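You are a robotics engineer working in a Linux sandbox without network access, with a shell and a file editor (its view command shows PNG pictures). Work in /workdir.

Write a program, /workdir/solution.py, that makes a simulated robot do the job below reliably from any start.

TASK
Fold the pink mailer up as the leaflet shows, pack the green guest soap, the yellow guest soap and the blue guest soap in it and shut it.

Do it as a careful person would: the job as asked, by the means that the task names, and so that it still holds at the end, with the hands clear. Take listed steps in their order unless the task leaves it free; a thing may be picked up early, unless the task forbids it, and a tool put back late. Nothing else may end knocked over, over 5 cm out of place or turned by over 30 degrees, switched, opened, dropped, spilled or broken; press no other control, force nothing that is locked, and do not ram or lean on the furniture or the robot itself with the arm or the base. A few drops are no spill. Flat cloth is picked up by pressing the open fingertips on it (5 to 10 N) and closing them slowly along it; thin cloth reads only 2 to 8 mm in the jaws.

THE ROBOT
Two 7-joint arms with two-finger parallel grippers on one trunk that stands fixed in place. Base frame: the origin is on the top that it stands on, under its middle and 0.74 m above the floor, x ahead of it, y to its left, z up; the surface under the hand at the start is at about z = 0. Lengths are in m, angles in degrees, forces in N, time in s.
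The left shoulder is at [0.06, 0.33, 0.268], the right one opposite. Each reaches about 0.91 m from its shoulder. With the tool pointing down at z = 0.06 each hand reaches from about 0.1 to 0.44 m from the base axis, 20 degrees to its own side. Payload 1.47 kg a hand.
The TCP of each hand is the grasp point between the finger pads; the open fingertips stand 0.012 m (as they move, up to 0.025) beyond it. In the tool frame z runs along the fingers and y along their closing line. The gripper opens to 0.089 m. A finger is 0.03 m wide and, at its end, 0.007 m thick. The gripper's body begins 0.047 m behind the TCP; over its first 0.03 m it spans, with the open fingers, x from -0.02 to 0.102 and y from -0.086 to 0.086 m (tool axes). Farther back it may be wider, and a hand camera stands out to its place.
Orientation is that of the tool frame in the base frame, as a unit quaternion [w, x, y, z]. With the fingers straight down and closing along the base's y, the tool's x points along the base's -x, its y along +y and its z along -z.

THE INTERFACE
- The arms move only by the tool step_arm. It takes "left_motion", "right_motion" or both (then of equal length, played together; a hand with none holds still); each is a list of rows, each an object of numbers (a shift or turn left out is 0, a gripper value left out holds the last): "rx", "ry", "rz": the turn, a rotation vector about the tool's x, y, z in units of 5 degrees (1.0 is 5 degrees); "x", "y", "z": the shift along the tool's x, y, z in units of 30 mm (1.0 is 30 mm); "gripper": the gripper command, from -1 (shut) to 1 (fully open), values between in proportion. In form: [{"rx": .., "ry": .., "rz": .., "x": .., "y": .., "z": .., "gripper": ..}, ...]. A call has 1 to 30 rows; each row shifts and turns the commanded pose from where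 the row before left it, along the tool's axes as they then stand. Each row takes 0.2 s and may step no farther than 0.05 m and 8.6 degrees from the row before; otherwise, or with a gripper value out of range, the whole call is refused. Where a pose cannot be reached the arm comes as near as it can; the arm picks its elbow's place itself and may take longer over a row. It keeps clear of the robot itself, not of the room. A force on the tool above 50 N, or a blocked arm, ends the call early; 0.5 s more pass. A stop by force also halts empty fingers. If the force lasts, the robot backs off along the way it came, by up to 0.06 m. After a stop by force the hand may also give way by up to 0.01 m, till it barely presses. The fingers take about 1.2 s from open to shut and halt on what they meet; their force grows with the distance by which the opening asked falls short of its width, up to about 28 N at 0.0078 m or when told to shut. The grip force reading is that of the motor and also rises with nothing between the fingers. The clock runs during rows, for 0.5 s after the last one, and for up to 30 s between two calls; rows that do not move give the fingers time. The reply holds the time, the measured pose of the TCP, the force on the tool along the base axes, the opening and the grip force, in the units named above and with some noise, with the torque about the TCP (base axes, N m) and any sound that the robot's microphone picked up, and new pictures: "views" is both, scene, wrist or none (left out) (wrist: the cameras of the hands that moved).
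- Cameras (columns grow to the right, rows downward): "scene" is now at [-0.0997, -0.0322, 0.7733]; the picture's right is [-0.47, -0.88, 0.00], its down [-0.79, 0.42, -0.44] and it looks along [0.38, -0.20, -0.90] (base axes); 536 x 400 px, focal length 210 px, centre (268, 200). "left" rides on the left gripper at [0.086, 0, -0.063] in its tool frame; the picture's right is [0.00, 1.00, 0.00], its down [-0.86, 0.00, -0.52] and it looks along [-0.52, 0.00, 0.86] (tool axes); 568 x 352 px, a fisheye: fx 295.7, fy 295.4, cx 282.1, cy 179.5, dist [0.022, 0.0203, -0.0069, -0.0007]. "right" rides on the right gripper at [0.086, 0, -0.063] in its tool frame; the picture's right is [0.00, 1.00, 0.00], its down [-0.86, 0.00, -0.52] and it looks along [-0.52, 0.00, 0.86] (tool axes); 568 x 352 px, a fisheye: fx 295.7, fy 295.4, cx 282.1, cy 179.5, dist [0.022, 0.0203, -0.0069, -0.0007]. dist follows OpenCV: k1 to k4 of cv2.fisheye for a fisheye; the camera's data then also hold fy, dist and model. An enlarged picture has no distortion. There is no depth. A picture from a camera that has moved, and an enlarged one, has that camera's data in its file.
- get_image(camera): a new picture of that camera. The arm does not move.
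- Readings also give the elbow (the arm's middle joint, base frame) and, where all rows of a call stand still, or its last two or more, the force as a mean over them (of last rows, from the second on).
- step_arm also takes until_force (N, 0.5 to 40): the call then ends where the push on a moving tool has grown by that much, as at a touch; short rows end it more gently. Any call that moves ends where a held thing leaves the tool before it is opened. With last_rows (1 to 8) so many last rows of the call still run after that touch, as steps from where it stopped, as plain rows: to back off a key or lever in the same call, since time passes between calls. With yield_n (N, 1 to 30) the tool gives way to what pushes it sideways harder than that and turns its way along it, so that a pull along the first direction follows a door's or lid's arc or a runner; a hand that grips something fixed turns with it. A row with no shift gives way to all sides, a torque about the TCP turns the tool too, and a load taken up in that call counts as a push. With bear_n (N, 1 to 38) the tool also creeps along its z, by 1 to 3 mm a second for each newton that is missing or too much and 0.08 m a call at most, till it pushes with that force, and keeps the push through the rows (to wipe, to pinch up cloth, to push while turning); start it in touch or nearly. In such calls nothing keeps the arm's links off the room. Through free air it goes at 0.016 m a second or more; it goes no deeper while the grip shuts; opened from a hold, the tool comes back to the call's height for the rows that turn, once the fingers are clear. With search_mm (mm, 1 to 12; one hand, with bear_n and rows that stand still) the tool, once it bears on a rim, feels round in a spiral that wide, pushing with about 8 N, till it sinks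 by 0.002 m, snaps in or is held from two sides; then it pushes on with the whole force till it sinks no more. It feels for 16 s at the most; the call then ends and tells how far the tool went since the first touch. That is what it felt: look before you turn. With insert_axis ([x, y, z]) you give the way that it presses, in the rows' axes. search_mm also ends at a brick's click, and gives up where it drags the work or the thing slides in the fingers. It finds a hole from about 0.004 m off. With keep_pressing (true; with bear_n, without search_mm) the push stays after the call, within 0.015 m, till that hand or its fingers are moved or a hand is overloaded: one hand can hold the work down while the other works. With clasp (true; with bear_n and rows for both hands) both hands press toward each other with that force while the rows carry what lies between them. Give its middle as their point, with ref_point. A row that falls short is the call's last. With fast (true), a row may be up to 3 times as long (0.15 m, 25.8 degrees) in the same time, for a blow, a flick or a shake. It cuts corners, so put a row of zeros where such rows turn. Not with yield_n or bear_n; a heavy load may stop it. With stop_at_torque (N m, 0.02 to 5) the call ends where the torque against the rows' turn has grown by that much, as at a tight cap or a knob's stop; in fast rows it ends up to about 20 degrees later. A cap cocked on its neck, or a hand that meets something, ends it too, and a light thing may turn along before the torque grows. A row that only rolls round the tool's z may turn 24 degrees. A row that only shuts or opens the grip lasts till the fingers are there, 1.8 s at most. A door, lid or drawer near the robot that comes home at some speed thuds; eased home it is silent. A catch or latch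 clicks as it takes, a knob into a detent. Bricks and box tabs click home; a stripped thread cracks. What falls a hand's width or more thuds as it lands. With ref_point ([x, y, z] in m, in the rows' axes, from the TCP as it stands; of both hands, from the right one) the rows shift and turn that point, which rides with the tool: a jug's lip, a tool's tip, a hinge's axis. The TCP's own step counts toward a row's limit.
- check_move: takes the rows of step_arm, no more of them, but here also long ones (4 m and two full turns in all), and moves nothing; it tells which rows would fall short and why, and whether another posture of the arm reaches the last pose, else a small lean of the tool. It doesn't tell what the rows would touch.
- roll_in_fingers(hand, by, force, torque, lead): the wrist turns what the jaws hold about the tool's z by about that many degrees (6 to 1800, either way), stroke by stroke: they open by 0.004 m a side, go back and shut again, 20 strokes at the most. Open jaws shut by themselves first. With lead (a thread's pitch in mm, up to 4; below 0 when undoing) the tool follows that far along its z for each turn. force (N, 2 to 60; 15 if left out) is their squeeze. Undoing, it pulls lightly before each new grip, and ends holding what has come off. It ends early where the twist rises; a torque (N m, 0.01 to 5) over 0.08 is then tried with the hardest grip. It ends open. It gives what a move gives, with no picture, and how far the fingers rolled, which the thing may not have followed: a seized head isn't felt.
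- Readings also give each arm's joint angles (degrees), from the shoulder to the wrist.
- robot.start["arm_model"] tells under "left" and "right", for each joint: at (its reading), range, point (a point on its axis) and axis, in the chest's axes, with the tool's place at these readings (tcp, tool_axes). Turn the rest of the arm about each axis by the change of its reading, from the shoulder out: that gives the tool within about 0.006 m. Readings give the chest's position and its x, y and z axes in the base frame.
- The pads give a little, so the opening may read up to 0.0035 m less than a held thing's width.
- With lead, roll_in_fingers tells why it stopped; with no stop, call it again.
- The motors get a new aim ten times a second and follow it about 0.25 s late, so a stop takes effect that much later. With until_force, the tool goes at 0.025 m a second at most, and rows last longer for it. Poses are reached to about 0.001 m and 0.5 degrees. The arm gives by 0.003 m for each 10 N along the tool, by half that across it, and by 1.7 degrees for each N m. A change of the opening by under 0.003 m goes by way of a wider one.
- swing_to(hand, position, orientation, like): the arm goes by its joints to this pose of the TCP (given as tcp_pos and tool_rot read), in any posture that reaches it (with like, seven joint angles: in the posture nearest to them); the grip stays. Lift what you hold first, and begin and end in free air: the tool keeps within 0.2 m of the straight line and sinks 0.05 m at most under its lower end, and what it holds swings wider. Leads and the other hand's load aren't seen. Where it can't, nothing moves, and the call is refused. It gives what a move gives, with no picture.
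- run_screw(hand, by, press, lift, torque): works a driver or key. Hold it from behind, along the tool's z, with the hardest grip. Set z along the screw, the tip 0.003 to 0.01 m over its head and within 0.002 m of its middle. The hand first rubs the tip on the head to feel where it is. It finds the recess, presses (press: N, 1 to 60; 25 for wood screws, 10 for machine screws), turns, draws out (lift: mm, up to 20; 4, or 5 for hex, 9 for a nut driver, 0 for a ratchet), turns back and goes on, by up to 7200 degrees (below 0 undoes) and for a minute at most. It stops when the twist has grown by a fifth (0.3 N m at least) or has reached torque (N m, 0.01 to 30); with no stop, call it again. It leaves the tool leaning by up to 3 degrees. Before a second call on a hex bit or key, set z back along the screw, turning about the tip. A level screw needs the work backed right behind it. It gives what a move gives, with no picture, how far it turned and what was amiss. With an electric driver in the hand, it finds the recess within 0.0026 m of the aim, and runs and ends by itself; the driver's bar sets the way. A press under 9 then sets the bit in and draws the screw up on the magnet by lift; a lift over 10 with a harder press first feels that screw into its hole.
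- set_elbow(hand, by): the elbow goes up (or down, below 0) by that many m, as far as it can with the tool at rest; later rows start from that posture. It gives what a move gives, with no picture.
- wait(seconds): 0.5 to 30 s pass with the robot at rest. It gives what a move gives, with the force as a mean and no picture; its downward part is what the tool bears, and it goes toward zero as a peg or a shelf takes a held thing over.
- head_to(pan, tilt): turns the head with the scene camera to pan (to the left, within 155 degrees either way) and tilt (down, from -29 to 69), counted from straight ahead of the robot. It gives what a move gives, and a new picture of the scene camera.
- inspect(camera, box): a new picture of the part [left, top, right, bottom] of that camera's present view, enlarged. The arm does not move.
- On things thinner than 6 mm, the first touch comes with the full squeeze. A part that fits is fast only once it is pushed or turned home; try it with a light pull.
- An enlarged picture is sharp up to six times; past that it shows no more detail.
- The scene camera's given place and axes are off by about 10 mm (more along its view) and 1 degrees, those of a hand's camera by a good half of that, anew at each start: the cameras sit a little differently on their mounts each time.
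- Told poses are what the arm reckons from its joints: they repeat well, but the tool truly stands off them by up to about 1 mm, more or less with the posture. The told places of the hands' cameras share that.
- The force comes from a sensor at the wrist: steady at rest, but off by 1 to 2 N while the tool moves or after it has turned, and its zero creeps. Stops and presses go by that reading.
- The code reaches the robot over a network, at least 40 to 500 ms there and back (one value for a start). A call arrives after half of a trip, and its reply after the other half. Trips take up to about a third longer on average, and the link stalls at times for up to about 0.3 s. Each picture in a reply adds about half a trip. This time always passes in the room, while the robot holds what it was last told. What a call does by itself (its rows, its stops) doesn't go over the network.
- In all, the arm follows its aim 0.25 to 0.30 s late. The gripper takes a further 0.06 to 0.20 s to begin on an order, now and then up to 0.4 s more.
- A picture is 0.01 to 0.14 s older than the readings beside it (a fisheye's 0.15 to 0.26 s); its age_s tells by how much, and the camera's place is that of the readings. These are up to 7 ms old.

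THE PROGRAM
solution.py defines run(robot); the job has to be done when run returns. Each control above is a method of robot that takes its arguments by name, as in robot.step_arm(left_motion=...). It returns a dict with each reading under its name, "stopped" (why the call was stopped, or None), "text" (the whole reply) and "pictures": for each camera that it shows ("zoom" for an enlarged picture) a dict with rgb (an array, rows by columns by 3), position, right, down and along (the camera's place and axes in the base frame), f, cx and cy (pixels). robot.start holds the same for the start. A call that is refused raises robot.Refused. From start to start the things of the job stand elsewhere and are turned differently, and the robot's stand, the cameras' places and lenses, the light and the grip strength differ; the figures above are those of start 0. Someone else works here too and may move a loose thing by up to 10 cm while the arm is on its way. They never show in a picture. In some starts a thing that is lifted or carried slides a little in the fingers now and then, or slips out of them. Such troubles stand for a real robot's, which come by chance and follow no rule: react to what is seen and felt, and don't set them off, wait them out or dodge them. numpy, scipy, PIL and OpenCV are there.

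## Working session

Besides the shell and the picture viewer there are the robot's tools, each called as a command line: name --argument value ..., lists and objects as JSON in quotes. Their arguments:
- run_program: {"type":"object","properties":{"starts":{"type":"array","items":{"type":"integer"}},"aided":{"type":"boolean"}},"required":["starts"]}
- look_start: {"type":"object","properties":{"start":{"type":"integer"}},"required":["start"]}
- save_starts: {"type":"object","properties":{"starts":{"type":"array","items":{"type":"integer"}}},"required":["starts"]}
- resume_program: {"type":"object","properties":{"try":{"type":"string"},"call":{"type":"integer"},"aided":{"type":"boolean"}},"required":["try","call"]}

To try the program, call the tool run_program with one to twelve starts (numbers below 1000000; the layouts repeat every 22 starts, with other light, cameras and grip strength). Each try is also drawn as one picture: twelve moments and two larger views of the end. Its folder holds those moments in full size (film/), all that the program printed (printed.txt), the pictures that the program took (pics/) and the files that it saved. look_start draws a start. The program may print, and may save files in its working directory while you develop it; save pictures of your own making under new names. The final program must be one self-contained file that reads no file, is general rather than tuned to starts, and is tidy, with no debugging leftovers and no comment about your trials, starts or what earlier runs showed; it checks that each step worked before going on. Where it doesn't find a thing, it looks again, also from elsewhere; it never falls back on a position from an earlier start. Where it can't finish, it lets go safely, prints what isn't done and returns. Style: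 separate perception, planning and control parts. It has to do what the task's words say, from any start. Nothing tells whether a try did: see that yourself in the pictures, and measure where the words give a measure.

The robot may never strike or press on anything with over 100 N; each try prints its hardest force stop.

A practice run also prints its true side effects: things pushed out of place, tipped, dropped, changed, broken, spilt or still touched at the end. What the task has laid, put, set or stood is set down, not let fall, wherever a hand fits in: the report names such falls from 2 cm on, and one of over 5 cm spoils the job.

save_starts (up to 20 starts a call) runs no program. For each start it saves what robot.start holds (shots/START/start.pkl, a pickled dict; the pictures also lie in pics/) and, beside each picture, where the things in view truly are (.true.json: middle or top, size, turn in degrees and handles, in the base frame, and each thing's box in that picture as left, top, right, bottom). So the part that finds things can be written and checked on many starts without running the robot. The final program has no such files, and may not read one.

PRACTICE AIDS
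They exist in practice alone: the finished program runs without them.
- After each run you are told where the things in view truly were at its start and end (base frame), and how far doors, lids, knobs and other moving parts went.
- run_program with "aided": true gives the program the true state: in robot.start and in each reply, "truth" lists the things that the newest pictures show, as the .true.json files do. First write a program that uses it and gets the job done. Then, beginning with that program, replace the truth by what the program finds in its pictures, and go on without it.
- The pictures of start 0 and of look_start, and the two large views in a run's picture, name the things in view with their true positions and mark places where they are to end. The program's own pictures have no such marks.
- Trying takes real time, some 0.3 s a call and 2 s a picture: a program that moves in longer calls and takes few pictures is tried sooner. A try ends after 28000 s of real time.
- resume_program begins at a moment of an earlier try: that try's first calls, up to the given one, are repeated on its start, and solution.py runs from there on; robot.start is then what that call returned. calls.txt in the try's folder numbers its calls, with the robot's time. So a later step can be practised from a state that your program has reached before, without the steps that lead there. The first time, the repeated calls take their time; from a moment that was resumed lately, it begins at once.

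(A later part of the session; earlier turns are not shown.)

```bash
cd /workdir && grep -n "^class \|^def \|^    def " src/c_planning.py | head -100; sed -n '/^class Grasp/,$p' src/c_planning.py
```

```text
31:def sweep(start, end, step):
35:def through(*stages):
39:def card_point(folds, panel, X, Y, inward=0):
45:def lid_slope(folds):
49:def tuck_slope(folds):
53:def lid_chord(folds):
58:def side_chord(folds, side):
64:def side_curl(folds, side):
68:def finger_behind(mailer, side, contact, camera, out=0, back=0):
77:def lid_finger(mailer, side, X, radius, slope, drop=0, lean=0):
83:def loosen_lid(mailer, side, bearing_pose):
92:def raise_lid(mailer, side):
94:    def finger(radius, slope):
102:def stand_lid(mailer, side, top):
109:def trim_lid(mailer, side, slope):
117:def overfold_back(mailer, side):
123:class Edge:
126:    def __init__(self, mailer, side, crease, out, along, length, gap):
131:    def pose(self, fold, push, corner=1, below=0, twist=5, roll=0, lean=0):
141:    def pry(self, push, harder, top, rise=7):
150:    def follow(self, folds, pushes):
156:def front_edge(mailer, side):
160:def side_edge(mailer, side):
164:def front_finger(mailer, side, fold, clear, X=70):
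170:def fold_front(mailer, side, top, X=70):
175:def leave_front(mailer, side, top):
180:def ear_finger(mailer, side, wall, fold, clear=0, radius=36, camera=TO_FRONT, out=0, back=0):
187:def fold_back_ear(mailer, side):
189:    def slanted(fold, clear=0):
192:    def upright(fold, clear=0):
202:def fold_front_ear(mailer, side):
203:    def finger(fold, clear=0):
210:def side_grip(mailer, side, X, z, gap):
216:def roll_side(mailer, side):
224:    def finger(fold, bend, clear=0):
235:def roll_curled_side(mailer, side):
237:    def fingers(fold, gap=72, out=0):
245:def pinch_side(mailer, side):
252:def pinch_side_low(mailer, side):
258:def tuck_grip(mailer, side, X, gap, above=0, depth=25, **folds):
264:def tuck_finger(side, mailer, clear):
271:def edge_finger(spot, camera, lean, mailer, clear):
277:def dig_risk(side, path):
285:def finger_path(finger, stages):
290:def slide(mailer, start, goal):
296:def fold_wing(mailer, side):
297:    def finger(fold, clear=0):
307:def fold_tuck(mailer, side):
309:    def finger(more, tuck):
317:def tuck_in(mailer, side):
319:    def fingers(slope, tuck, depth):
330:def lower_lid(mailer, side, slope):
332:    def finger(lid, clear=0):
339:def is_packed(mailer, soap):
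344:class Grasp:
350:    def __init__(self, side, quarter, lean, skew):
356:    def squared(self, soap):
359:    def pose(self, soap, lift, gap):
365:class Planner:
368:    def __init__(self, start):
376:    def lay_out(self, scene):
393:    def leeway(self, side, joints):
404:    def way_in(self, side, pose):
414:    def rehearse(self, side, path):
419:    def best_posture(self, side, poses):
433:    def is_free(self, side, path, margin=4):
438:    def turning_places(self):
444:    def likely_clasps(self, start, goal):
461:    def leans(self, side, spot, stages):
469:    def clasping_fingers(self, spots, stages):
481:    def next_slide(self, station):
508:    def in_the_way(self, soap, margin=25):
518:    def _passes(self, colour, grasp, stages, gap):
529:    def nearer_side(self, place):
532:    def can_carry(self, side, path, margin):
539:    def grasps(self, colour, soap, quarters, leans, skews=(0,)):
552:    def route(self, colour, grasp, ending):
587:    def packing(self, colour):
601:    def is_handy(self, colour, spot):
605:    def is_parked(self, colour, spot):
610:    def spots(self, colour, grasp, is_wanted):
626:    def parking(self, colour):
class Grasp:
    """One hand's hold on a soap: `quarter` turns from along it, and a lean toward the hand's camera.

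    Fingers that come down with a skew turn the soap square to themselves as they shut.
    """

    def __init__(self, side, quarter, lean, skew):
        self.kind = self.side, self.quarter, self.lean, self.skew = side, quarter, lean, skew
        self.width = SOAP_SIZE[1 - quarter % 2]
        self.span = self.width * cos(skew) + SOAP_SIZE[quarter % 2] * abs(sin(skew))
        self.open, self.tight = min(WIDE, self.span + 21), self.width - 8

    def squared(self, soap):
        return Frame(*soap.xy, soap.yaw + self.skew)

    def pose(self, soap, lift, gap):
        along = Frame(*soap.xy, soap.yaw + 90 * self.quarter)
        ahead = np.sign(self.lean) * np.interp(abs(self.lean), [15, 45], [8, -4])
        return along.pose(RIGHT, ahead, 0, lift + 9 + BLADE * abs(sin(self.lean)), TO_END, self.lean, gap=gap)


class Planner:
    """Chooses places, grasps and postures that keep the arms clear of the room and of the things."""

    def __init__(self, start):
        self.arms = {side: Arm(start["arm_model"][NAME[side]], np.array(start["chest position"])) for side in NAME}
        self.low, self.high = np.array([-260.0, -425]), np.array([590.0, 425])
        self.scene, self.lead, self.stations, self.failures, self.standing_by = None, LEFT, {}, [], {}
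        for side, arm in self.arms.items():
            points = arm.forward(self.best_posture(side, [AHEAD.pose(side, *STANDBY)])[1][None])[0][0]
            self.standing_by[side] = np.linspace(points[:-1], points[1:], 8).reshape(-1, 3)

    def lay_out(self, scene):
        """Sets where the mailer lies for each stage. The lead hand is the one with more of the table beside it."""
        table, self.scene = scene.table, scene
        self.low[1], self.high[1] = min(-440, table.low[1] - 38), max(440, table.high[1] + 38)
        self.lead = LEFT if table.high[1] > -table.low[1] else RIGHT
        aside, edge = -self.lead, table.high[0]
        flat = min(100, table.free_ahead(-5 * aside, 45) - 298, table.free_ahead(10 * aside, 90) - 260)
        if edge < flat + 265:
            flat = max(flat, edge - 175)
        self.stations["flat"] = Frame(flat, 10 * aside, AHEAD.yaw)
        for name, x, y, from_edge, lane, half_width, from_things in (
                ("lid", 205, 100, 70, 100, 120, 188), ("front", 255, 15, 40, 15, 120, 95),
                (-self.lead, 275, 90, 32, -75, 45, 104), (self.lead, 275, -55, 25, 110, 45, 104),
                ("shut", 275, 130, 25, 130, 110, 80)):
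            x = min(x, edge - from_edge, table.free_ahead(lane * aside, half_width) - from_things)
            self.stations[name] = Frame(x, y * aside, AHEAD.yaw)

    def leeway(self, side, joints):
        """How far postures are from the mast, the other arm, where walls may stand and what the joints allow."""
        arm = self.arms[side]
        points, axes, _ = arm.forward(joints)
        (*_, upper, elbow, wrist, _, hand, _), axes = points.swapaxes(0, 1), axes.swapaxes(0, 1)
        links = np.array([upper, elbow + 50 * axes[3], elbow - 50 * axes[3], *np.linspace(elbow, wrist, 5)[1:-1],
                          wrist + 30 * axes[5], wrist - 30 * axes[5], hand])[..., :2]
        room = [(links - self.low).min(2), (self.high - links).min(2), np.linalg.norm(links, axis=2) - 15,
                215 - side * links[..., 1]]
        return np.minimum(np.min(room, (0, 1)) - 50, 4 * arm.play(joints))

    def way_in(self, side, pose):
        """From a gate on the arm's own side, where it can swing freely, round its base to above a pose."""
        base = BASE[side]
        radius, heading = np.linalg.norm(pose[:2] - base), bearing(pose[:2] - base)
        twist, gate = wrap(pose[3] - heading), 10 * side
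        stages = np.linspace([280, gate, CRUISE, gate + np.clip(twist, -140, 140), 0, 0, pose[6]],
                             [radius, heading, max(CRUISE, pose[2]), heading + twist, *pose[4:]],
                             2 + int(abs(gate - heading) / 12))
        return [np.array([*(base + spin(heading)[:, 0] * radius), *rest]) for radius, heading, *rest in stages]

    def rehearse(self, side, path):
        """The best posture at the gate for the way in, along a path and out again."""
        trip = self.way_in(side, path[0]) + path + self.way_in(side, path[-1])[::-1]
        return self.best_posture(side, sampled(trip, 45, 15))

    def best_posture(self, side, poses):
        """The least leeway on the way through some poses, and the posture at the first that leaves most of it."""
        arm = self.arms[side]
        first, reached = arm.postures(poses[0], SWIVELS)
        joints, least = first.copy(), np.where(reached, 30.0, -100)
        for pose in poses:
            going = least > -40
            if going.any():
                joints[going], reached = arm.follow(joints[going], pose)
                least[going] = np.where(reached, np.minimum(least[going], self.leeway(side, joints[going])), -100)
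        least[1:] = np.minimum(least[1:], least[:-1] + 5)           # a swing may end a little short of its swivel
        best = np.argmax(least - 0.1 * abs(SWIVELS - 20))
        return least[best], first[best]

    def is_free(self, side, path, margin=4):
        points = np.vstack([hand_points(pose) for pose in sampled(self.way_in(side, path[0]) + path, 40, 20)])
        room = min(self.scene.room_around(points, BERTH).min(), self.scene.to_soaps(points).min())
        return room > margin and self.rehearse(side, path)[0] > 0

    def turning_places(self):
        """Places in the middle of the table by way of which the flat blank can be turned round."""
        x = min(self.scene.table.high[0] - 75, 250)
        return [Frame(*([x - back, y] - spin(yaw) @ BLANK_MIDDLE), yaw)
                for back in (0, 40, 80) for y in (0, -70, 70) for yaw in range(0, 360, 10)]

    def likely_clasps(self, start, goal):
        """The clasps that, by a rough test, have room all the way from one place to another."""
        scene, table = self.scene, self.scene.table
        stages = [start.toward(goal, part) for part in np.linspace(0, 1, 7)]
        corners = np.array([stage.placed(BLANK_CORNERS) for stage in stages])
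        room = np.minimum(table.at(table.to_thing, corners), scene.to_soaps(corners)).min(1)
        if room.min() < min(10, room[0] - 1):
            return []
        tips = np.stack([stage.placed(CLASPS * [1, 1, 0]) for stage in stages], 2)
        arms = tips[..., :2] - POSTS[1:, None]
        reach, across = np.linalg.norm(arms, axis=-1), (tips[:, 0] - tips[:, 1])[:, None]
        apart = (arms[..., 0] * across[..., 1] - arms[..., 1] * across[..., 0]) / reach
        beyond = (arms * across[..., :2]).sum(-1) / reach * [[-1], [1]]
        good = ((reach > 105) & (reach < 580) & (arms[..., 0] > 0.15 * reach) & (np.maximum(apart, beyond) > 110)
                & (scene.room_around(tips + [0, 0, 80]) > 30))
        return CLASPS[good.all((1, 2))]

    def leans(self, side, spot, stages):
        """The leans at which a finger at that spot keeps its wrist off the arm's base and spares the table's edge."""
        for lean in (0, 12, -12, 22, -22, 32, -32):
            path = [edge_finger(spot, 90, lean, stage, 8) for stage in stages]
            if (all(np.linalg.norm(drawn_back(pose, 300)[:2] - BASE[side]) > 240 for pose in path)
                    and self.scene.table.spares_edge(path)):
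                yield lean

    def clasping_fingers(self, spots, stages):
        """A finger of each hand that can stay at its spot on the blank's edge through those stages, or None."""
        leans, fingers = [list(self.leans(side, spot, stages)) for side, spot in zip(NAME, spots)], {}
        for side, spot, choice in zip(NAME, spots, leans if all(leans) else ()):
            for lean, camera in itertools.product(choice, (90 * side, -90 * side)):
                fingers[side] = functools.partial(edge_finger, spot, camera, lean)
                if self.is_free(side, finger_path(fingers[side], stages)):
                    break
            else:
                return None
        return fingers or None

    def next_slide(self, station):
        """The stages and the two fingers of the first in the shortest series of slides to a station."""
        mailer, count = self.scene.mailer, itertools.count()
        if lid_chord(mailer.folds) > 8:
            return slide(mailer, mailer, station), {side: functools.partial(tuck_finger, side) for side in NAME}

        def slides_from(start, cost, first):
            for goal in unreached:
                if abs(wrap(goal.yaw - start.yaw)) < 85:
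                    left = (goal is not station) * (0.5 + goal.off(station, 400) / 400)
                    heapq.heappush(queue, (cost + left, next(count), cost + 1, start, goal, first))

        queue, unreached = [], [station, *self.turning_places()]
        slides_from(mailer, 0, None)
        while queue:
            *_, cost, start, goal, first = heapq.heappop(queue)
            for spots in self.likely_clasps(start, goal) if goal in unreached else ():
                stages = slide(mailer, start, goal)
                fingers = self.clasping_fingers(spots, stages)
                if fingers:
                    if goal is station:
                        return first or (stages, fingers)
                    unreached.remove(goal)
                    slides_from(goal, cost, first or (stages, fingers))
                    break
        raise Trouble("there is no room to slide the blank")

    def in_the_way(self, soap, margin=25):
        """Whether a soap lies where the unfolded mailer will be or pass."""
        mailer, points = self.scene.mailer, soap.placed(block_points((-35, 35), (-22.5, 22.5), (0, 0)))
        places = [self.stations[name] for name in ("lid", "front", LEFT, RIGHT)]
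        if abs(wrap(mailer.yaw - AHEAD.yaw)) > 85:
            places += self.turning_places()[:36:2]
        if lid_slope(mailer.folds) < 30:
            places += slide(mailer, mailer, self.stations["flat"])
        return Mailer(0, 0, 0).distance(np.vstack([place.local(points) for place in places])).min() < margin

    def _passes(self, colour, grasp, stages, gap):
        """Whether hand and soap keep clear through the stages, each a place of the soap and its lift."""
        scene = self.scene
        hand = np.vstack([hand_points(grasp.pose(soap, lift, gap)) for soap, lift in stages])
        load = [soap.placed(block_points((-35, 35), (-22.5, 22.5), (lift, lift + 20))) for soap, lift in stages if lift > 9]
        points = np.vstack([hand, *load])
        near = points[(np.linalg.norm(points[:, :2] - scene.mailer.xy, axis=1) < 280) & (points[:, 2] < 210)]
        return (min(scene.room_around(points).min(), scene.room_around(hand, BERTH).min()) > 8
                and scene.to_soaps(points, colour).min() > 2
                and (scene.mailer.distance(near) > np.where(near[:, 2] > 20, 11, 2.5)).all())

    def nearer_side(self, place):
        return min(NAME, key=lambda side: np.linalg.norm(place.xy - BASE[side]))

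    def can_carry(self, side, path, margin):
        """Whether an arm has that much leeway on a path, and passes the other arm as it stands by."""
        trip = self.way_in(side, path[0]) + path
        hand = np.array([drawn_back(pose, distance)[:3] for pose in trip for distance in (70, 170, 270)])
        apart = np.linalg.norm(hand[:, None] - self.standing_by[-side], axis=2).min()
        return (apart > 212 or side * path[0][1] < 0) and self.rehearse(side, path)[0] > margin

    def grasps(self, colour, soap, quarters, leans, skews=(0,)):
        """The grasps that have room at a soap: the plainest first, and last those that have failed."""
        sides = [self.nearer_side(soap)] + [-self.nearer_side(soap)] * (abs(soap.xy[1]) < 260).item()
        choices = [Grasp(*kind) for kind in itertools.product(sides, quarters, leans, skews)]
        choices.sort(key=lambda grasp: (self.failures.count((colour, grasp.kind)), sides.index(grasp.side),
                                        abs(grasp.lean) + 2 * abs(grasp.skew), grasp.width))
        for grasp in (grasp for grasp in choices if grasp.span + 9 < WIDE):
            for grasp.open in (grasp.open, grasp.span + 9):
                if self._passes(colour, grasp, [(grasp.squared(soap), lift) for lift in (0, 9)], grasp.open):
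                    if self.can_carry(grasp.side, [grasp.pose(grasp.squared(soap), 0, grasp.open)], 4):
                        yield grasp
                    break

    def route(self, colour, grasp, ending):
        """A short, low and clear way for a soap round the arm's base and on through the stages of `ending`, or None."""
        soap, base = grasp.squared(self.scene.soaps[colour]), BASE[grasp.side]

        def polar(place, lift):
            heading = bearing(place.xy - base)
            return np.array([np.linalg.norm(place.xy - base), heading, wrap(place.yaw + 90 * grasp.quarter - heading), lift])

        def stage(node):
            radius, heading, twist, lift = origin + cell * node
            return Frame(*(base + spin(heading)[:, 0] * radius), heading + twist - 90 * grasp.quarter), lift

        def is_clear(node):
            return self._passes(colour, grasp, [stage(node)], grasp.width)

        origin, cell = polar(soap, LOW_LIFT), np.array([20, 4, 15, HIGH_LIFT - LOW_LIFT])
        goal, steps = np.round((polar(*ending[0]) - origin) / cell), np.array(list(itertools.product((-1, 0, 1), repeat=4)))
        queue, seen = [(0, 0, [(0, 0, 0, 0)])], set()
        while queue and len(seen) < 1500:
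            _, cost, nodes = heapq.heappop(queue)
            last = nodes[-1]
            if last in seen or cost and is_clear(last) and not is_clear(np.mean(nodes[-2:], 0)):
                continue
            seen.add(last)
            if cost and not is_clear(last):
                continue
            if (last == goal).all():
                stages = [(soap, 0), (soap, LOW_LIFT), *map(stage, nodes[1:-1]), *ending]
                path = [grasp.pose(place, lift, grasp.tight) for place, lift in stages]
                return path if self.can_carry(grasp.side, path, 0) else None
            for node in last + steps[last[3] + steps[:, 3] >= 0]:
                spent = cost + np.linalg.norm(node - last) + 0.3 * node[3] ** 2
                heapq.heappush(queue, (spent + 3 * np.linalg.norm(node - goal), spent, nodes + [tuple(node)]))
        return None

    def packing(self, colour):
        """A grasp and a path that take a soap to a free place in the box, or None."""
        mailer, soaps = self.scene.mailer, self.scene.soaps
        others = [mailer.local(soap.xy)[0] for name, soap in soaps.items() if name != colour and is_packed(mailer, soap)]
        slot = max(SLOTS, key=lambda X: min([abs(X - other) for other in others] + [45]))
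        for grasp in self.grasps(colour, soaps[colour], (0, 2), (15,)):
            ending = [(Frame(*mailer.point(X, Y)[:2], mailer.yaw - 90 - 90 * grasp.quarter), lift)
                      for X, Y, lift in ((140 * grasp.side, -20, HIGH_LIFT), (slot, -10, HIGH_LIFT),
                                         (slot, SLOT_Y - 2, HIGH_LIFT), (slot, SLOT_Y, 3))]
            path = self.route(colour, grasp, ending)
            if path:
                return grasp, path
        return None

    def is_handy(self, colour, spot):
        """Whether a soap at that spot lies off the card and is easy to take."""
        return self.scene.mailer.distance(spot.point(0, 0)[None]) > 45 and any(self.grasps(colour, spot, range(4), LEANS[:3]))

    def is_parked(self, colour, spot):
        """Whether a soap at that spot is out of the mailer's way and can be packed from there."""
        outward = abs(wrap(spot.yaw - bearing(spot.xy - BASE[self.nearer_side(spot)]))) < 91
        return not self.in_the_way(spot, 37) and any(self.grasps(colour, spot, [0 if outward else 2], [15]))

    def spots(self, colour, grasp, is_wanted):
        """Free spots of the wanted kind where a grasp can leave a soap, the nearest first."""
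        scene, table, soap, base = self.scene, self.scene.table, grasp.squared(self.scene.soaps[colour]), BASE[grasp.side]
        spots = [(Frame(*(base + spin(heading)[:, 0] * radius), heading + twist), twist)
                 for radius in (180, 210, 250, 290, 330, 370) for heading in range(-100, 101, 5)
                 for twist in range(-180, 180, 45 if radius > 240 else 180)]
        spots.sort(key=lambda entry: entry[0].off(soap, 100) if is_wanted == self.is_handy
                   else entry[0].off(soap, 10) + 120 * abs(sin(entry[1])))
        for spot, _ in spots:
            if (table.at(table.inset, spot.xy) > 42 and table.at(table.to_thing, spot.xy) > 65
                    and spot.off(soap, 35) > 30 and scene.to_soaps(spot.point(0, 0), colour) > 50
                    and np.linalg.norm(drawn_back(grasp.pose(spot, 0, 0), 250)[:2] - base) > 235
                    and self._passes(colour, grasp, [(spot, 0)], grasp.span + 12) and is_wanted(colour, spot)
                    and self.can_carry(grasp.side, [grasp.pose(spot, 0, grasp.open)], 4)):
                yield spot

    def parking(self, colour):
        """A grasp and a path that set a soap aside, or that first get it out of a tight spot; else None."""
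        soap = self.scene.soaps[colour]
        tasks = [(self.is_parked, LEANS, [0]), (self.is_parked if self.is_handy(colour, soap) else self.is_handy,
                                                LEANS + STEEP_LEANS, SKEWS)]
        for is_wanted, leans, skews in tasks:
            for grasp in self.grasps(colour, soap, range(4), leans, skews):
                for spot in itertools.islice(self.spots(colour, grasp, is_wanted), 0, 15, 3):
                    path = self.route(colour, grasp, [(spot, LOW_LIFT), (spot, 0)])
                    if path:
                        return grasp, path
        return None
```

```bash
cd /workdir && cat src/d_control.py; cat dev/shim.py; cat dev/b.sh
```

```text
# ======================================================================================================
# Control: moving the hands and feeling for contact
# ======================================================================================================

class Hands:
    """Drives both hands by poses, and keeps track of what they were last told."""

    def __init__(self, robot):
        self.robot, self.last = robot, robot.start
        self.aim = {side: self.measured(side) for side in NAME}
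        self.heard, self.busy = "", LEFT

    def call(self, name, **arguments):
        try:
            reply = getattr(self.robot, name)(**arguments)
        except self.robot.Refused as refusal:
            raise Trouble(str(refusal)) from None
        if "left_tcp_pos" in reply:
            self.last = reply
        self.heard += reply["text"]
        return reply

    def wait(self, seconds=0.5):
        self.call("wait", seconds=seconds)

    def gap(self, side):
        return self.last[NAME[side] + "_grip_width"] * 1000

    def force(self, side):
        return np.array(self.last.get(NAME[side] + "_mean force", self.last[NAME[side] + "_wrist_force"]))

    def measured(self, side, gap=None):
        w, x, y, z = self.last[NAME[side] + "_tool_rot"]
        axes = Rotation.from_quat([x, y, z, w]).as_matrix()
        gap, tail = self.gap(side) if gap is None else gap, -axes[:, 2]
        tip = np.array(self.last[NAME[side] + "_tcp_pos"]) * 1000 - tail * finger_reach(gap)
        lean = spin(bearing(tail))[:, 0] * math.degrees(math.acos(min(1, tail[2])))
        return np.array([*tip, bearing(turn([lean[1], -lean[0], 0]) @ axes[:, 0]), *lean, gap])

    def swing(self, side, pose, joints):
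        """Goes through free air to a pose, in the posture given."""
        self.grip(side, pose[6])
        tcp, axes = tcp_of(pose)
        x, y, z, w = Rotation.from_matrix(axes).as_quat().tolist()
        reply = self.call("swing_to", hand=NAME[side], position=(tcp / 1000).tolist(), orientation=[w, x, y, z],
                          like=joints.tolist())
        if reply["stopped"]:
            self.aim[side] = self.measured(side, pose[6])
            raise Trouble(reply["stopped"])
        self.aim[side] = pose

    def grip(self, side, gap):
        if gap != self.aim[side][6]:
            self.move({side: with_gap(self.aim[side], gap)})

    def _row(self, side, pose):
        (start, before), (end, after) = tcp_of(self.aim[side]), tcp_of(pose)
        rotation = np.degrees(Rotation.from_matrix(before.T @ after).as_rotvec())
        values = np.append(before.T @ (end - start) / 30, rotation / 5).round(7)
        row = dict(zip(("x", "y", "z", "rx", "ry", "rz"), values.tolist()))
        if pose[6] != self.aim[side][6]:
            row["gripper"] = float(np.clip(2 * pose[6] / WIDE - 1, -1, 1))
        self.aim[side] = pose
        return row

    def _timed(self, paths, pace):
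        """The poses row by row. The arms lag and would cut a sharp corner, so they rest there."""
        paths = {side: np.vstack([self.aim[side], path]) for side, path in paths.items()}
        rows, speed = {side: [] for side in paths}, None
        for leg in range(1, max(map(len, paths.values()))):
            ends = {side: path[np.minimum([leg - 1, leg], len(path) - 1)] for side, path in paths.items()}
            steps = max(steps_needed(a, b, pace) for a, b in ends.values())
            before, speed = speed, np.array([b[:3] - a[:3] for a, b in ends.values()]) / steps
            corner = leg > 1 and np.linalg.norm(speed - before) > 12
            for side, (a, b) in ends.items():
                rows[side] += [a] * (2 if corner else 0) + between(a, b, steps)
        return rows

    def move(self, paths, pace=35, alarms=6):
        """Moves one hand or both together through poses, by at most `pace` a row.

        Card that springs off a finger is reported as a lost load and halts both hands; so many alarms are passed over.
        """
        rest, self.busy = self._timed(paths, pace), min(paths)
        while any(rest.values()):
            rows = {NAME[side] + "_motion": [self._row(side, pose) for pose in rest[side][:30]] for side in rest}
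            reply = self.call("step_arm", **rows)
            if reply["stopped"] or "short by" in reply["text"] or "out of reach" in reply["text"]:
                row = re.search(r"row (\d+)", reply["text"])
                rest = {side: path[int(row.group(1)) - 1 if row else 0:] for side, path in rest.items()}
                idle = {side: self.aim[side] for side in NAME if side not in rest}
                self.aim = {side: self.measured(side, rest.get(side, [self.aim[side]])[0][6]) for side in NAME}
                if "left the tool" not in reply["text"]:
                    raise Blocked(reply["stopped"] or "a pose is out of reach")
                if not alarms:
                    raise Trouble(reply["stopped"])
                if idle:
                    self.move(idle, 2, alarms - 1)
                return self.move(rest, pace + 1, alarms - 1)
            rest = {side: path[30:] for side, path in rest.items()}

    def settle(self, *sides):
        """In free air, takes out what the hands have drifted from their aims."""
        goals = {side: self.aim[side] for side in sides}
        for _ in range(2):
            now = {side: self.measured(side, goal[6]) for side, goal in goals.items()}
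            off = {side: goal for side, goal in goals.items() if np.abs(pose_change(now[side], goal)).max() > 0.8}
            if off:
                self.aim.update({side: now[side] for side in off})
                self.move(off)

    def go(self, goals):
        self.move(goals)
        self.settle(*goals)

    def touch(self, poses):
        """Lands the fingertips gently on the table; gives the height at which each came to rest."""
        self.move({side: [shifted(pose, z=z) for z in (6, 4, 3, *np.arange(2.4, -2.1, -0.4))]
                   for side, pose in poses.items()})
        return {side: self.measured(side)[2] for side in poses}

    def press(self, side, force, brace=(0, 0)):
        """Presses on flat card below the hand, with no sideways load but `brace`."""
        pose, zero = self.aim[side], self.force(side)
        self.move({side: [at_height(pose, z) for z in (8, 6, 5, *np.arange(4.4, 1.9, -0.4), 1, -0.5, -2)]})
        felt = self.force(side) - zero
        more = force / max(felt[2], 8)
        self.move({side: shifted(at_height(pose, max(-14, 2.3 - 4.3 * more)), (felt[:2] * more + brace) / 2.3)}, 2)
        felt = self.force(side) - zero
        deeper = max(-14.5 - self.aim[side][2], min(0, felt[2] - force) / 3)
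        self.move({side: shifted(self.aim[side], (felt[:2] + brace) / 3.5, deeper)}, 2)

    def bear(self, side, way, force):
        """Lands 5 mm before an edge and pushes on it with that force; gives the depth of the push."""
        pose, zero = self.aim[side], self.force(side)[:2] @ way
        start, depth = at_height(pose, self.touch({side: at_height(pose, 0)})[side] - 0.6), force / 2.2
        for _ in range(4):
            self.move({side: [at_height(self.aim[side], start[2]), shifted(start, way * (5 + depth))]}, 2)
            lacking = force - (zero - self.force(side)[:2] @ way)
            if lacking < 0.8:
                return depth
            depth += min(3, lacking / 1.5)
        raise Trouble("the card's edge was not felt")

    def pinch(self, side, thickest):
        """Shuts the fingers on card."""
        self.grip(side, 0)
        if not 0.8 < self.gap(side) < thickest:
            raise Trouble("the fingers did not close on the card")

    def holds(self, side, widest):
        return self.aim[side][6] + 4 < self.gap(side) < widest + 4

    def set_down(self, side, path, widest):
        """Carries a soap along a path and lowers it gently at the end."""
        if not self.holds(side, widest):
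            raise Trouble("the fingers did not close on the soap")
        self.move({side: path[:-1]}, 16, alarms=0)
        self.settle(side)
        self.move({side: shifted(path[-1], z=8)}, 8, alarms=0)
        self.move({side: shifted(path[-1], z=-0.5)}, 1)

    def rise(self, side, height=CRUISE):
        """Lets go of any card and takes the hand straight up."""
        if self.aim[side][2] < height - 15:
            if self.aim[side][6] < 25 and self.gap(side) > 0.8:
                self.grip(side, max(30, self.gap(side) + 15))
            self.move({side: [shifted(self.aim[side], z=z) for z in (4, 8, 14)] + [at_height(self.aim[side], height)]})

# ---------------------------------------------------------------- DEV SHIM
import pickle, time, zlib, os, traceback
np.set_printoptions(suppress=True, linewidth=200, precision=1)
LOG = open('log.txt', 'w')
def log(*a): print(*a, file=LOG, flush=True)
def key_name(k): return 'pink mailer ' + ({'front': 'front wall', 'back': 'back wall', 'lid': 'lid', 'tuck': 'tuck flap', 'bottom': 'x'}[k] if isinstance(k, str) else NAME[k[1]] + ' ' + {'outer': 'outer wall', 'top': 'wall top', 'inner': 'inner wall', 'wing': 'lid wing'}.get(k[0], k[0]))
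def ab(k): return k[0].upper() if isinstance(k, str) else NAME[k[1]][0] + ''.join(w[0] for w in k[0].split()).upper()
def fmt(M): return '(%.0f,%.0f,%.1f) ' % (*M.xy, M.yaw) + ' '.join('%s=%.0f' % (ab(k), v) for k, v in M.folds.items() if abs(v) > 1.5)
def truth_mailer(T, old):
    m = T.get('pink mailer')
    K = {'pink mailer back wall': (0, 51.5), 'pink mailer front wall': (0, -51.5), 'pink mailer right outer wall': (103.2, 0), 'pink mailer left outer wall': (-103.2, 0)}
    P = [(K[n], T[n]['pivot']) for n in K if n in T] + ([((0, 0), m['centre'])] if m else [])
    for s in NAME:
        o = T.get('pink mailer %s outer wall' % NAME[s]); i = T.get('pink mailer %s inner wall' % NAME[s])
        if o: P.append(((s * (103.2 + 26.5 * cos(o['now'])), 0), o['centre']))
        if i and i['centre'][2] < 0.003: P += [((s * 163.2, 0), i['pivot']), ((s * 188.7, 0), i['centre'])]
    if len(P) < 2: return old
    A = np.array([p[0] for p in P], float); Q = np.array([p[1][:2] for p in P]) * 1000; a = A - A.mean(0); q = Q - Q.mean(0)
    yaw = math.degrees(math.atan2((a[:, 0] * q[:, 1] - a[:, 1] * q[:, 0]).sum(), (a * q).sum()))
    return Mailer(*(Q.mean(0) - spin(yaw) @ A.mean(0)), yaw, {k: T[key_name(k)]['now'] if key_name(k) in T else old.folds[k] for k in PANELS})
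def truth_soaps(T): return {c: Frame(*np.array(T[c + ' guest soap']['centre'][:2]) * 1000, T[c + ' guest soap']['yaw']) for c in SOAPS if c + ' guest soap' in T}
def flat_m(M): return (*M.xy, M.yaw, dict(M.folds))
def flat_s(S): return {c: (*f.xy, f.yaw) for c, f in S.items()}
class Dbg:
    def __init__(s, robot, state):
        s.r = robot; s.start = dict(robot.start); s.Refused = robot.Refused; s.n = 0; s.T = {}; s.pics = []; s.act = ''
        if state: s.start['arm_model'] = state['arm_model']; s.n = state['n']
    def __getattr__(s, name):
        def f(**k):
            s.n += 1; prev = s.job.hands.last
            try: r = getattr(s.r, name)(**k)
            except s.Refused as e: log('  #%d REFUSED' % s.n, name, str(e)[:200]); raise
            s.T.update({t['name']: t for t in r.get('truth', [])})
            for c, p in (r.get('pictures') or {}).items():
                p = dict(p); p['png'] = cv2.imencode('.png', p.pop('rgb'))[1].tobytes(); s.pics.append((k.get('camera', c), p))
            ex = [l for l in r['text'].split('\n') if not l.startswith(('t:', 'left_', 'right_', 'chest', 'head pan', 'stops so far', 'hardest', 'taken', 'truth')) and 'joints allow' not in l and 'as much as was asked' not in l]
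            if name in ('step_arm', 'swing_to', 'wait'):
                H = s.job.hands; keep = H.last; H.last = r; B = s.job.scene.mailer if s.job.scene else Frame(0, 0, 0)
                log('  #%d' % s.n, name[:5], 't%.0f' % r['t'], ' '.join('%s%s F%s g%.1f' % (NAME[q][0], B.local(H.measured(q)[:3]).round(1).tolist(), np.r_[spin(-B.yaw) @ H.force(q)[:2], H.force(q)[2]].round().astype(int).tolist(), H.gap(q)) for q in NAME).replace(', ', ','), ' | '.join(ex)[:240]); H.last = keep
                joints_log(s, name, k, prev, r)
            return r
        return f
JLOG = open('joints.txt', 'w'); ROWS = {LEFT: [], RIGHT: []}
_row = Hands._row
def row(self, side, pose): ROWS[side].append(pose); return _row(self, side, pose)
Hands._row = row
def joints_log(s, name, k, prev, r):
    P = s.job.planner; out = []
    for q in NAME:
        now = np.array(r[NAME[q] + '_joint angles']); j = None
        if name == 'swing_to' and k['hand'] == NAME[q]: j = np.array(k['like'])
        if name == 'step_arm' and ROWS[q]:
            j = np.array(prev[NAME[q] + '_joint angles']); rows = ROWS[q]
            if r['stopped'] or 'short by' in r['text']:
                m = re.search(r'row (\d+)', r['text']); H = s.job.hands; keep = H.last; H.last = r; rows = rows[:int(m.group(1)) - 1 if m else 0] + [H.measured(q)]; H.last = keep
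            for p in rows[::-1][::2][::-1]: j = P.arms[q].follow(j[None], p)[0][0]
        ROWS[q] = []
        if j is not None: out.append('%s %s lee %.0f err %.0f' % (NAME[q][0], now.round(1).tolist(), P.leeway(q, now[None])[0], abs(j - now).max()) + (' pred %s' % j.round().tolist() if abs(j - now).max() > 4 else ''))
    print('#%d' % s.n, s.act, name[:5], ' | '.join(out), 'LEANT' * ('leant' in r['text']), file=JLOG, flush=True)
def dump(job, kind, before, **more):
    R = job.hands.robot; S = job.scene
    state = dict(n=R.n, arm_model=R.start['arm_model'], errors=job.eyes.errors, mailer=flat_m(S.mailer), soaps=flat_s(S.soaps), latched=job.latched, set_down=job.set_down, aim=job.hands.aim,
                 extra={k: v for k, v in job.__dict__.items() if k not in ('hands', 'eyes', 'planner', 'expected')})
    pickle.dump(dict(kind=kind, act=R.act, before=before, pics=R.pics, truth=R.T, state=state, **more), open('%04d_%s.pkl' % (R.n, kind), 'wb')); R.pics = []
def wrap_eye(name):
    real = getattr(Eyes, name, None)
    def f(self, *a):
        job = JOB; R = job.hands.robot; R.T = {}; R.pics = []; S = self.scene; before = (flat_m(S.mailer), flat_s(S.soaps)); t = time.process_time(); out = None
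        try:
            if TRUTH or not real:
                if name == 'look': self.all_views(); out = True; S.mailer = truth_mailer(R.T, a[0]); S.soaps.update(truth_soaps(R.T))
                else: self.picture(a[0])
                if name == 'confirm_soap':
                    out = truth_soaps(R.T)[a[1]]; out.yaw = S.soaps[a[1]].yaw + (out.yaw - S.soaps[a[1]].yaw + 90) % 180 - 90
                    if out.off(S.soaps[a[1]], 30) > 20: S.soaps[a[1]] = out; raise Trouble('soap moved')
            else:
                out = real(self, *a)
            return out
        finally:
            if name == 'look':
                log('LOOK #%d' % R.n, fmt(S.mailer), '%.1fs' % (time.process_time() - t), {c[0]: np.r_[f.xy, f.yaw].round().astype(int).tolist() for c, f in S.soaps.items()})
                if R.T and not TRUTH: log('TRUE     ', fmt(truth_mailer(R.T, S.mailer)), {c[0]: np.r_[f.xy, f.yaw].round().astype(int).tolist() for c, f in truth_soaps(R.T).items()})
            dump(job, name, before, args=[flat_m(x) if isinstance(x, Mailer) else x for x in a])
    setattr(Eyes, name, f)
for name in ('look', 'confirm', 'confirm_soap'): wrap_eye(name)
_attempt = Job.attempt
def attempt(self, action, *a):
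    R = self.hands.robot; R.act = action.__name__; log('ACT #%d' % R.n, R.act, [x.xy.round().tolist() if isinstance(x, Frame) else x for x in a])
    COUNT[R.act] = COUNT.get(R.act, 0) + 1
    if STOP and COUNT.get(STOP[0], 0) >= STOP[1] or sum(COUNT.values()) > MOST: raise Unfinished('dev stop')
    def act(*a):
        try: return action(*a)
        except Trouble as e: log('TROUBLE', e, [(f.name, f.lineno) for f in traceback.extract_tb(e.__traceback__)][1:]); raise
    act.__name__ = action.__name__
    return _attempt(self, act, *a)
Job.attempt = attempt; COUNT = {}
_survey = Eyes.survey
def survey(self, views):
    R = JOB.hands.robot
    try: _survey(self, views)
    finally: pickle.dump(dict(pics=R.pics, truth=R.T, table=self.scene and self.scene.table.__dict__, blank=self.scene and flat_m(self.scene.mailer), arm_model=R.start['arm_model']), open('survey.pkl', 'wb'))
    log('SURVEY', fmt(self.scene.mailer), self.scene.table.low, self.scene.table.high)
Eyes.survey = survey
_init = Job.__init__
def init(self, robot):
    global JOB
    state = RESUME and pickle.load(open(RESUME, 'rb'))['state']
    R = Dbg(robot, state); R.job = JOB = self; _init(self, R)
    if state:
        sv = pickle.load(open(os.path.dirname(RESUME) + '/survey.pkl', 'rb')); pickle.dump(sv, open('survey.pkl', 'wb'))
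        tb = Table.__new__(Table); tb.__dict__ = sv['table']; E = self.eyes; E.errors = state['errors']; E.scene = Scene(tb, Mailer(*state['mailer'])); E.scene.soaps = {c: Frame(*v) for c, v in state['soaps'].items()}
        p = dict(sv['pics'][0][1]); p['rgb'] = cv2.imdecode(np.frombuffer(p['png'], np.uint8), 1); E.overview = E._view('scene', p)
        def pc(p): p = dict(p); p['rgb'] = cv2.imdecode(np.frombuffer(p['png'], np.uint8), 1); return p
        V = [E._view(c, pc(p)) for c, p in sv['pics'][-4:-1]]; blank = Mailer(*sv['blank']) if 'blank' in sv else truth_mailer(sv['truth'], Mailer(0, 0, 0)); E.backdrops = [(v, blank) for v in V]
        self.__dict__.update(state['extra']); self.hands.aim = state['aim']; self.planner.lay_out(E.scene); R.act = "resume"; D = pickle.load(open(RESUME, "rb")); E.scene.mailer = Mailer(*D["before"][0]); E.look(Mailer(*D["args"][0]))
Job.__init__ = init
_run = run
def run(robot):
    try: _run(robot)
    except Exception: traceback.print_exc(file=LOG); print(traceback.format_exc()[-600:]); LOG.flush()
    if STOP or MOST < 200: robot.head_to(pan=150, tilt=-20)
_step = Job.step
def step(self, name, *a, **k):
    global FROM
    if FROM and FROM not in name: self.steps_done = self.__dict__.get("steps_done", []) + [name]
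    if name in self.__dict__.setdefault("steps_done", []): return
    FROM = None; _step(self, name, *a, **k); self.steps_done = self.steps_done + [name]
Job.step = step
if 'main' in globals(): Job.run = main
def snap(job, cams=('scene',)):
    for c in cams:
        if c == 'scene': job.eyes.close_up(job.mailer)
        else: job.eyes.picture(c)
    if job.hands.robot.T: log('TRUE     ', fmt(truth_mailer(job.hands.robot.T, job.mailer)))
#!/bin/bash
# usage: dev/b.sh "TRUTH=1; RESUME='runs/..../0123_look.pkl'; STOP=('fold_ears',1)"
cd /workdir; cat src/*.py > solution.py
echo "
TRUTH=0; FROM=None; RESUME=None; STOP=None; MOST=200
$1
RESUME = RESUME and '/workdir/' + RESUME" >> solution.py
cat dev/shim.py >> solution.py
python3 -c "import ast;ast.parse(open('solution.py').read())"
```

```bash
cd /workdir && sed -n 1,30p src/c_planning.py; ls runs/107_start56/pics | tail -150 | grep png | tr '\n' ' '; echo; tail -190 runs/107_start56/calls.txt | head -60 | cut -c1-200
```

```text
# ======================================================================================================
# Planning: the strokes that fold the card, where to work, and how the arms get there
# ======================================================================================================
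# Card springs back by about two fifths of a fold, so each crease is bent well past where it is to stay.

CRUISE = 250                                # height of the fingertips between jobs, above the standing lid
AHEAD = Frame(0, 0, -90)                    # the mailer is worked on with its lid away from the robot
LOOKOUT = (240, 305, 330, 90, 12, -5)
STANDBY = (365, 330, 330, 90, 0, -5)
OUTLOOKS = ((330, 300, 330, 90, -20, 0), (130, 260, 290, 10, 0, 0), (200, 310, 250, 250, 12, 10), LOOKOUT)
SWIVELS = np.arange(-30, 61, 5)             # the leans of the elbow to choose from
BERTH = 10                                  # the robot keeps its hands this much farther from its bases
UPRIGHT = 90.8                              # slope of the lid while a side is folded
SLOTS, SLOT_Y = (-55, 55, 0), 4             # where the soaps lie in the box
LEANS, STEEP_LEANS = (0, 15, -15, 22, -22, 30, -30), (38, -38, -46, -54, -62)
SKEWS = (0, 15, -15, 33, -33)               # a soap in a tight spot is taken with the hand leaning and askew
LOW_LIFT, HIGH_LIFT = 28, 70                # a soap is carried over the table and over the box's wall

# Spots on opposite edges where a finger of the left hand and one of the right can take the flat blank between them:
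# X, Y and the bearing of the push.
CLASPS = ([((-X, Y, 0), (X, Y, 180)) for X, Y in ((87.5, 223), (135.7, 165), (147, 77), (147, -77))]
          + [((front, -104.5, 90), (end, 250, 270)) for front, end in ((80, 55), (-30, 55), (30, -55), (-80, -55))])
CLASPS = np.array(CLASPS + [spots[::-1] for spots in CLASPS])
BLANK_MIDDLE = np.array([0, 52])
BLANK_CORNERS = np.array([(side * X, Y, 0) for side in NAME for X, Y in (
    (50, -104), (123, -101), (147, -88), (214, -47), (217, 0), (214, 47), (147, 88), (136, 182), (82, 244), (30, 250))])


519_left.png 534_left.png 535_right.png 536_scene.png 537_zoom.png 544_left.png 563_left.png 564_right.png 565_scene.png 566_zoom.png 571_left.png 598_left.png 599_right.png 600_scene.png 601_zoom.png 606_left.png 619_left.png 620_right.png 621_scene.png 622_zoom.png 628_left.png 633_left.png 634_right.png 635_scene.png 636_zoom.png 641_left.png 656_left.png 657_right.png 658_scene.png 659_zoom.png 664_left.png 669_left.png 670_right.png 671_scene.png 672_zoom.png 677_left.png 682_left.png 683_right.png 684_scene.png 685_zoom.png 690_left.png 695_left.png 696_right.png 697_scene.png 698_zoom.png 703_left.png 708_left.png 709_right.png 710_scene.png 711_zoom.png 717_left.png 722_left.png 723_right.png 724_scene.png 725_zoom.png 730_left.png 735_left.png 736_right.png 737_scene.png 738_zoom.png 743_left.png 748_left.png 749_right.png 750_scene.png 751_zoom.png 756_left.png 761_left.png 762_right.png 763_scene.png 764_zoom.png 769_left.png 774_left.png 775_right.png 776_scene.png 777_zoom.png 
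537 1284.7 s step_arm
538 1289.4 s step_arm
539 1292.2 s step_arm
540 1295.1 s step_arm
541 1296.5 s step_arm
542 1299.6 s step_arm
543 1302.3 s step_arm
544 1305.4 s swing_to
545 1307.0 s step_arm
546 1310.6 s swing_to
547 1310.8 s get_image
548 1311.0 s get_image
549 1311.3 s get_image
550 1311.8 s inspect
551 1315.6 s step_arm
552 1316.9 s swing_to
553 1320.2 s step_arm
554 1322.1 s step_arm
555 1322.3 s get_image
556 1324.4 s step_arm
557 1325.9 s step_arm
558 1327.5 s wait
559 1334.3 s step_arm
560 1341.7 s step_arm
561 1343.2 s step_arm
562 1344.8 s wait
563 1347.9 s step_arm
564 1350.4 s step_arm
565 1351.9 s step_arm
566 1354.9 s swing_to
567 1355.9 s swing_to
568 1356.0 s get_image
569 1356.3 s get_image
570 1356.6 s get_image
571 1357.1 s inspect
572 1360.5 s step_arm
573 1361.8 s swing_to
574 1365.7 s step_arm
575 1367.7 s step_arm
576 1368.6 s step_arm
577 1368.8 s get_image
578 1371.7 s step_arm
579 1376.2 s step_arm
580 1377.7 s step_arm
581 1379.0 s swing_to
582 1379.1 s get_image
583 1379.4 s get_image
584 1379.7 s get_image
585 1380.2 s inspect
586 1383.4 s step_arm
587 1386.4 s swing_to
588 1388.3 s step_arm
589 1390.3 s step_arm
590 1390.5 s get_image
591 1392.6 s step_arm
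592 1394.0 s step_arm
593 1395.7 s wait
594 1402.5 s step_arm
595 1403.6 s step_arm
596 1406.0 s step_arm
```

```bash
cd /workdir && ls runs/107_start62/pics | tail -150 | grep png | tr '\n' ' '; echo; tail -110 runs/107_start62/calls.txt | head -80 | cut -c1-160
```

```text
466_left.png 467_right.png 468_scene.png 469_zoom.png 475_left.png 486_left.png 487_right.png 488_scene.png 489_zoom.png 494_left.png 518_left.png 519_right.png 520_scene.png 521_zoom.png 526_left.png 544_left.png 545_right.png 547_scene.png 548_zoom.png 553_left.png 580_left.png 581_right.png 582_scene.png 583_zoom.png 588_left.png 602_left.png 603_right.png 604_scene.png 605_zoom.png 612_left.png 617_left.png 618_right.png 619_scene.png 620_zoom.png 625_left.png 643_left.png 644_right.png 645_scene.png 646_zoom.png 647_left.png 648_right.png 649_scene.png 650_zoom.png 651_left.png 652_right.png 653_scene.png 654_zoom.png 655_left.png 656_right.png 657_scene.png 658_zoom.png 659_left.png 660_right.png 661_scene.png 662_zoom.png 663_left.png 664_right.png 665_scene.png 666_zoom.png 667_left.png 668_right.png 669_scene.png 670_zoom.png 671_left.png 672_right.png 673_scene.png 674_zoom.png 675_left.png 676_right.png 677_scene.png 678_zoom.png 679_left.png 680_right.png 681_scene.png 682_zoom.png 
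519 1263.7 s step_arm
520 1265.0 s step_arm
521 1268.2 s step_arm
522 1270.8 s step_arm
523 1274.0 s swing_to
524 1275.5 s step_arm
525 1278.8 s swing_to
526 1279.1 s get_image
527 1279.4 s get_image
528 1279.8 s get_image
529 1280.4 s inspect
530 1283.8 s step_arm
531 1285.8 s swing_to
532 1290.2 s step_arm
533 1292.1 s step_arm
534 1292.4 s get_image
535 1294.6 s step_arm
536 1296.4 s step_arm
537 1298.2 s wait
538 1302.3 s step_arm
539 1303.9 s step_arm
540 1306.5 s step_arm
541 1308.0 s step_arm
542 1309.8 s wait
543 1311.1 s step_arm
544 1314.1 s step_arm
545 1319.1 s step_arm
546 1320.7 s step_arm
547 1323.5 s swing_to
548 1323.7 s get_image
549 1324.2 s get_image
550 1324.5 s get_image
551 1325.0 s inspect
552 1329.9 s step_arm
553 1332.0 s swing_to
554 1336.4 s step_arm
555 1338.4 s step_arm
556 1339.4 s step_arm
557 1340.4 s step_arm
558 1340.6 s get_image
559 1343.6 s step_arm
560 1348.5 s step_arm
561 1350.1 s step_arm
562 1352.2 s swing_to
563 1352.5 s get_image
564 1352.8 s get_image
565 1353.2 s get_image
566 1353.7 s inspect
567 1357.1 s step_arm
568 1358.6 s swing_to
569 1363.0 s step_arm
570 1364.9 s step_arm
571 1365.1 s get_image
572 1367.3 s step_arm
573 1368.8 s step_arm
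574 1370.5 s wait
575 1377.4 s step_arm
576 1384.2 s step_arm
577 1391.0 s step_arm
578 1394.0 s step_arm
579 1394.9 s step_arm
580 1397.3 s step_arm
581 1399.9 s step_arm
582 1401.4 s step_arm
583 1403.2 s wait
584 1405.3 s step_arm
585 1408.2 s step_arm
586 1411.9 s step_arm
587 1413.5 s step_arm
588 1416.5 s swing_to
589 1416.7 s get_image
590 1417.1 s get_image
591 1417.5 s get_image
592 1418.0 s inspect
593 1428.3 s get_image
594 1428.6 s get_image
595 1429.0 s get_image
596 1429.6 s inspect
597 1439.9 s get_image
598 1440.3 s get_image
```

```bash
cd /workdir && python3 -c "
from PIL import Image
import sys
fs=['641_left','656_left','658_scene','664_left','669_left','677_left']
ims=[Image.open(f'runs/107_start56/pics/{f}.png').convert('RGB') for f in fs]
M=Image.new('RGB',(568*3,800))
for i,im in enumerate(ims): M.paste(im,((i%3)*568,(i//3)*400))
M.save('/tmp/a.png')
fs=['602_left','612_left','625_left','643_left','645_scene','646_zoom']
ims=[Image.open(f'runs/107_start62/pics/{f}.png').convert('RGB') for f in fs]
M=Image.new('RGB',(568*3,800))
for i,im in enumerate(ims): M.paste(im,((i%3)*568,(i//3)*400))
M.save('/tmp/b.png')
"
```

```text
(no output)
```

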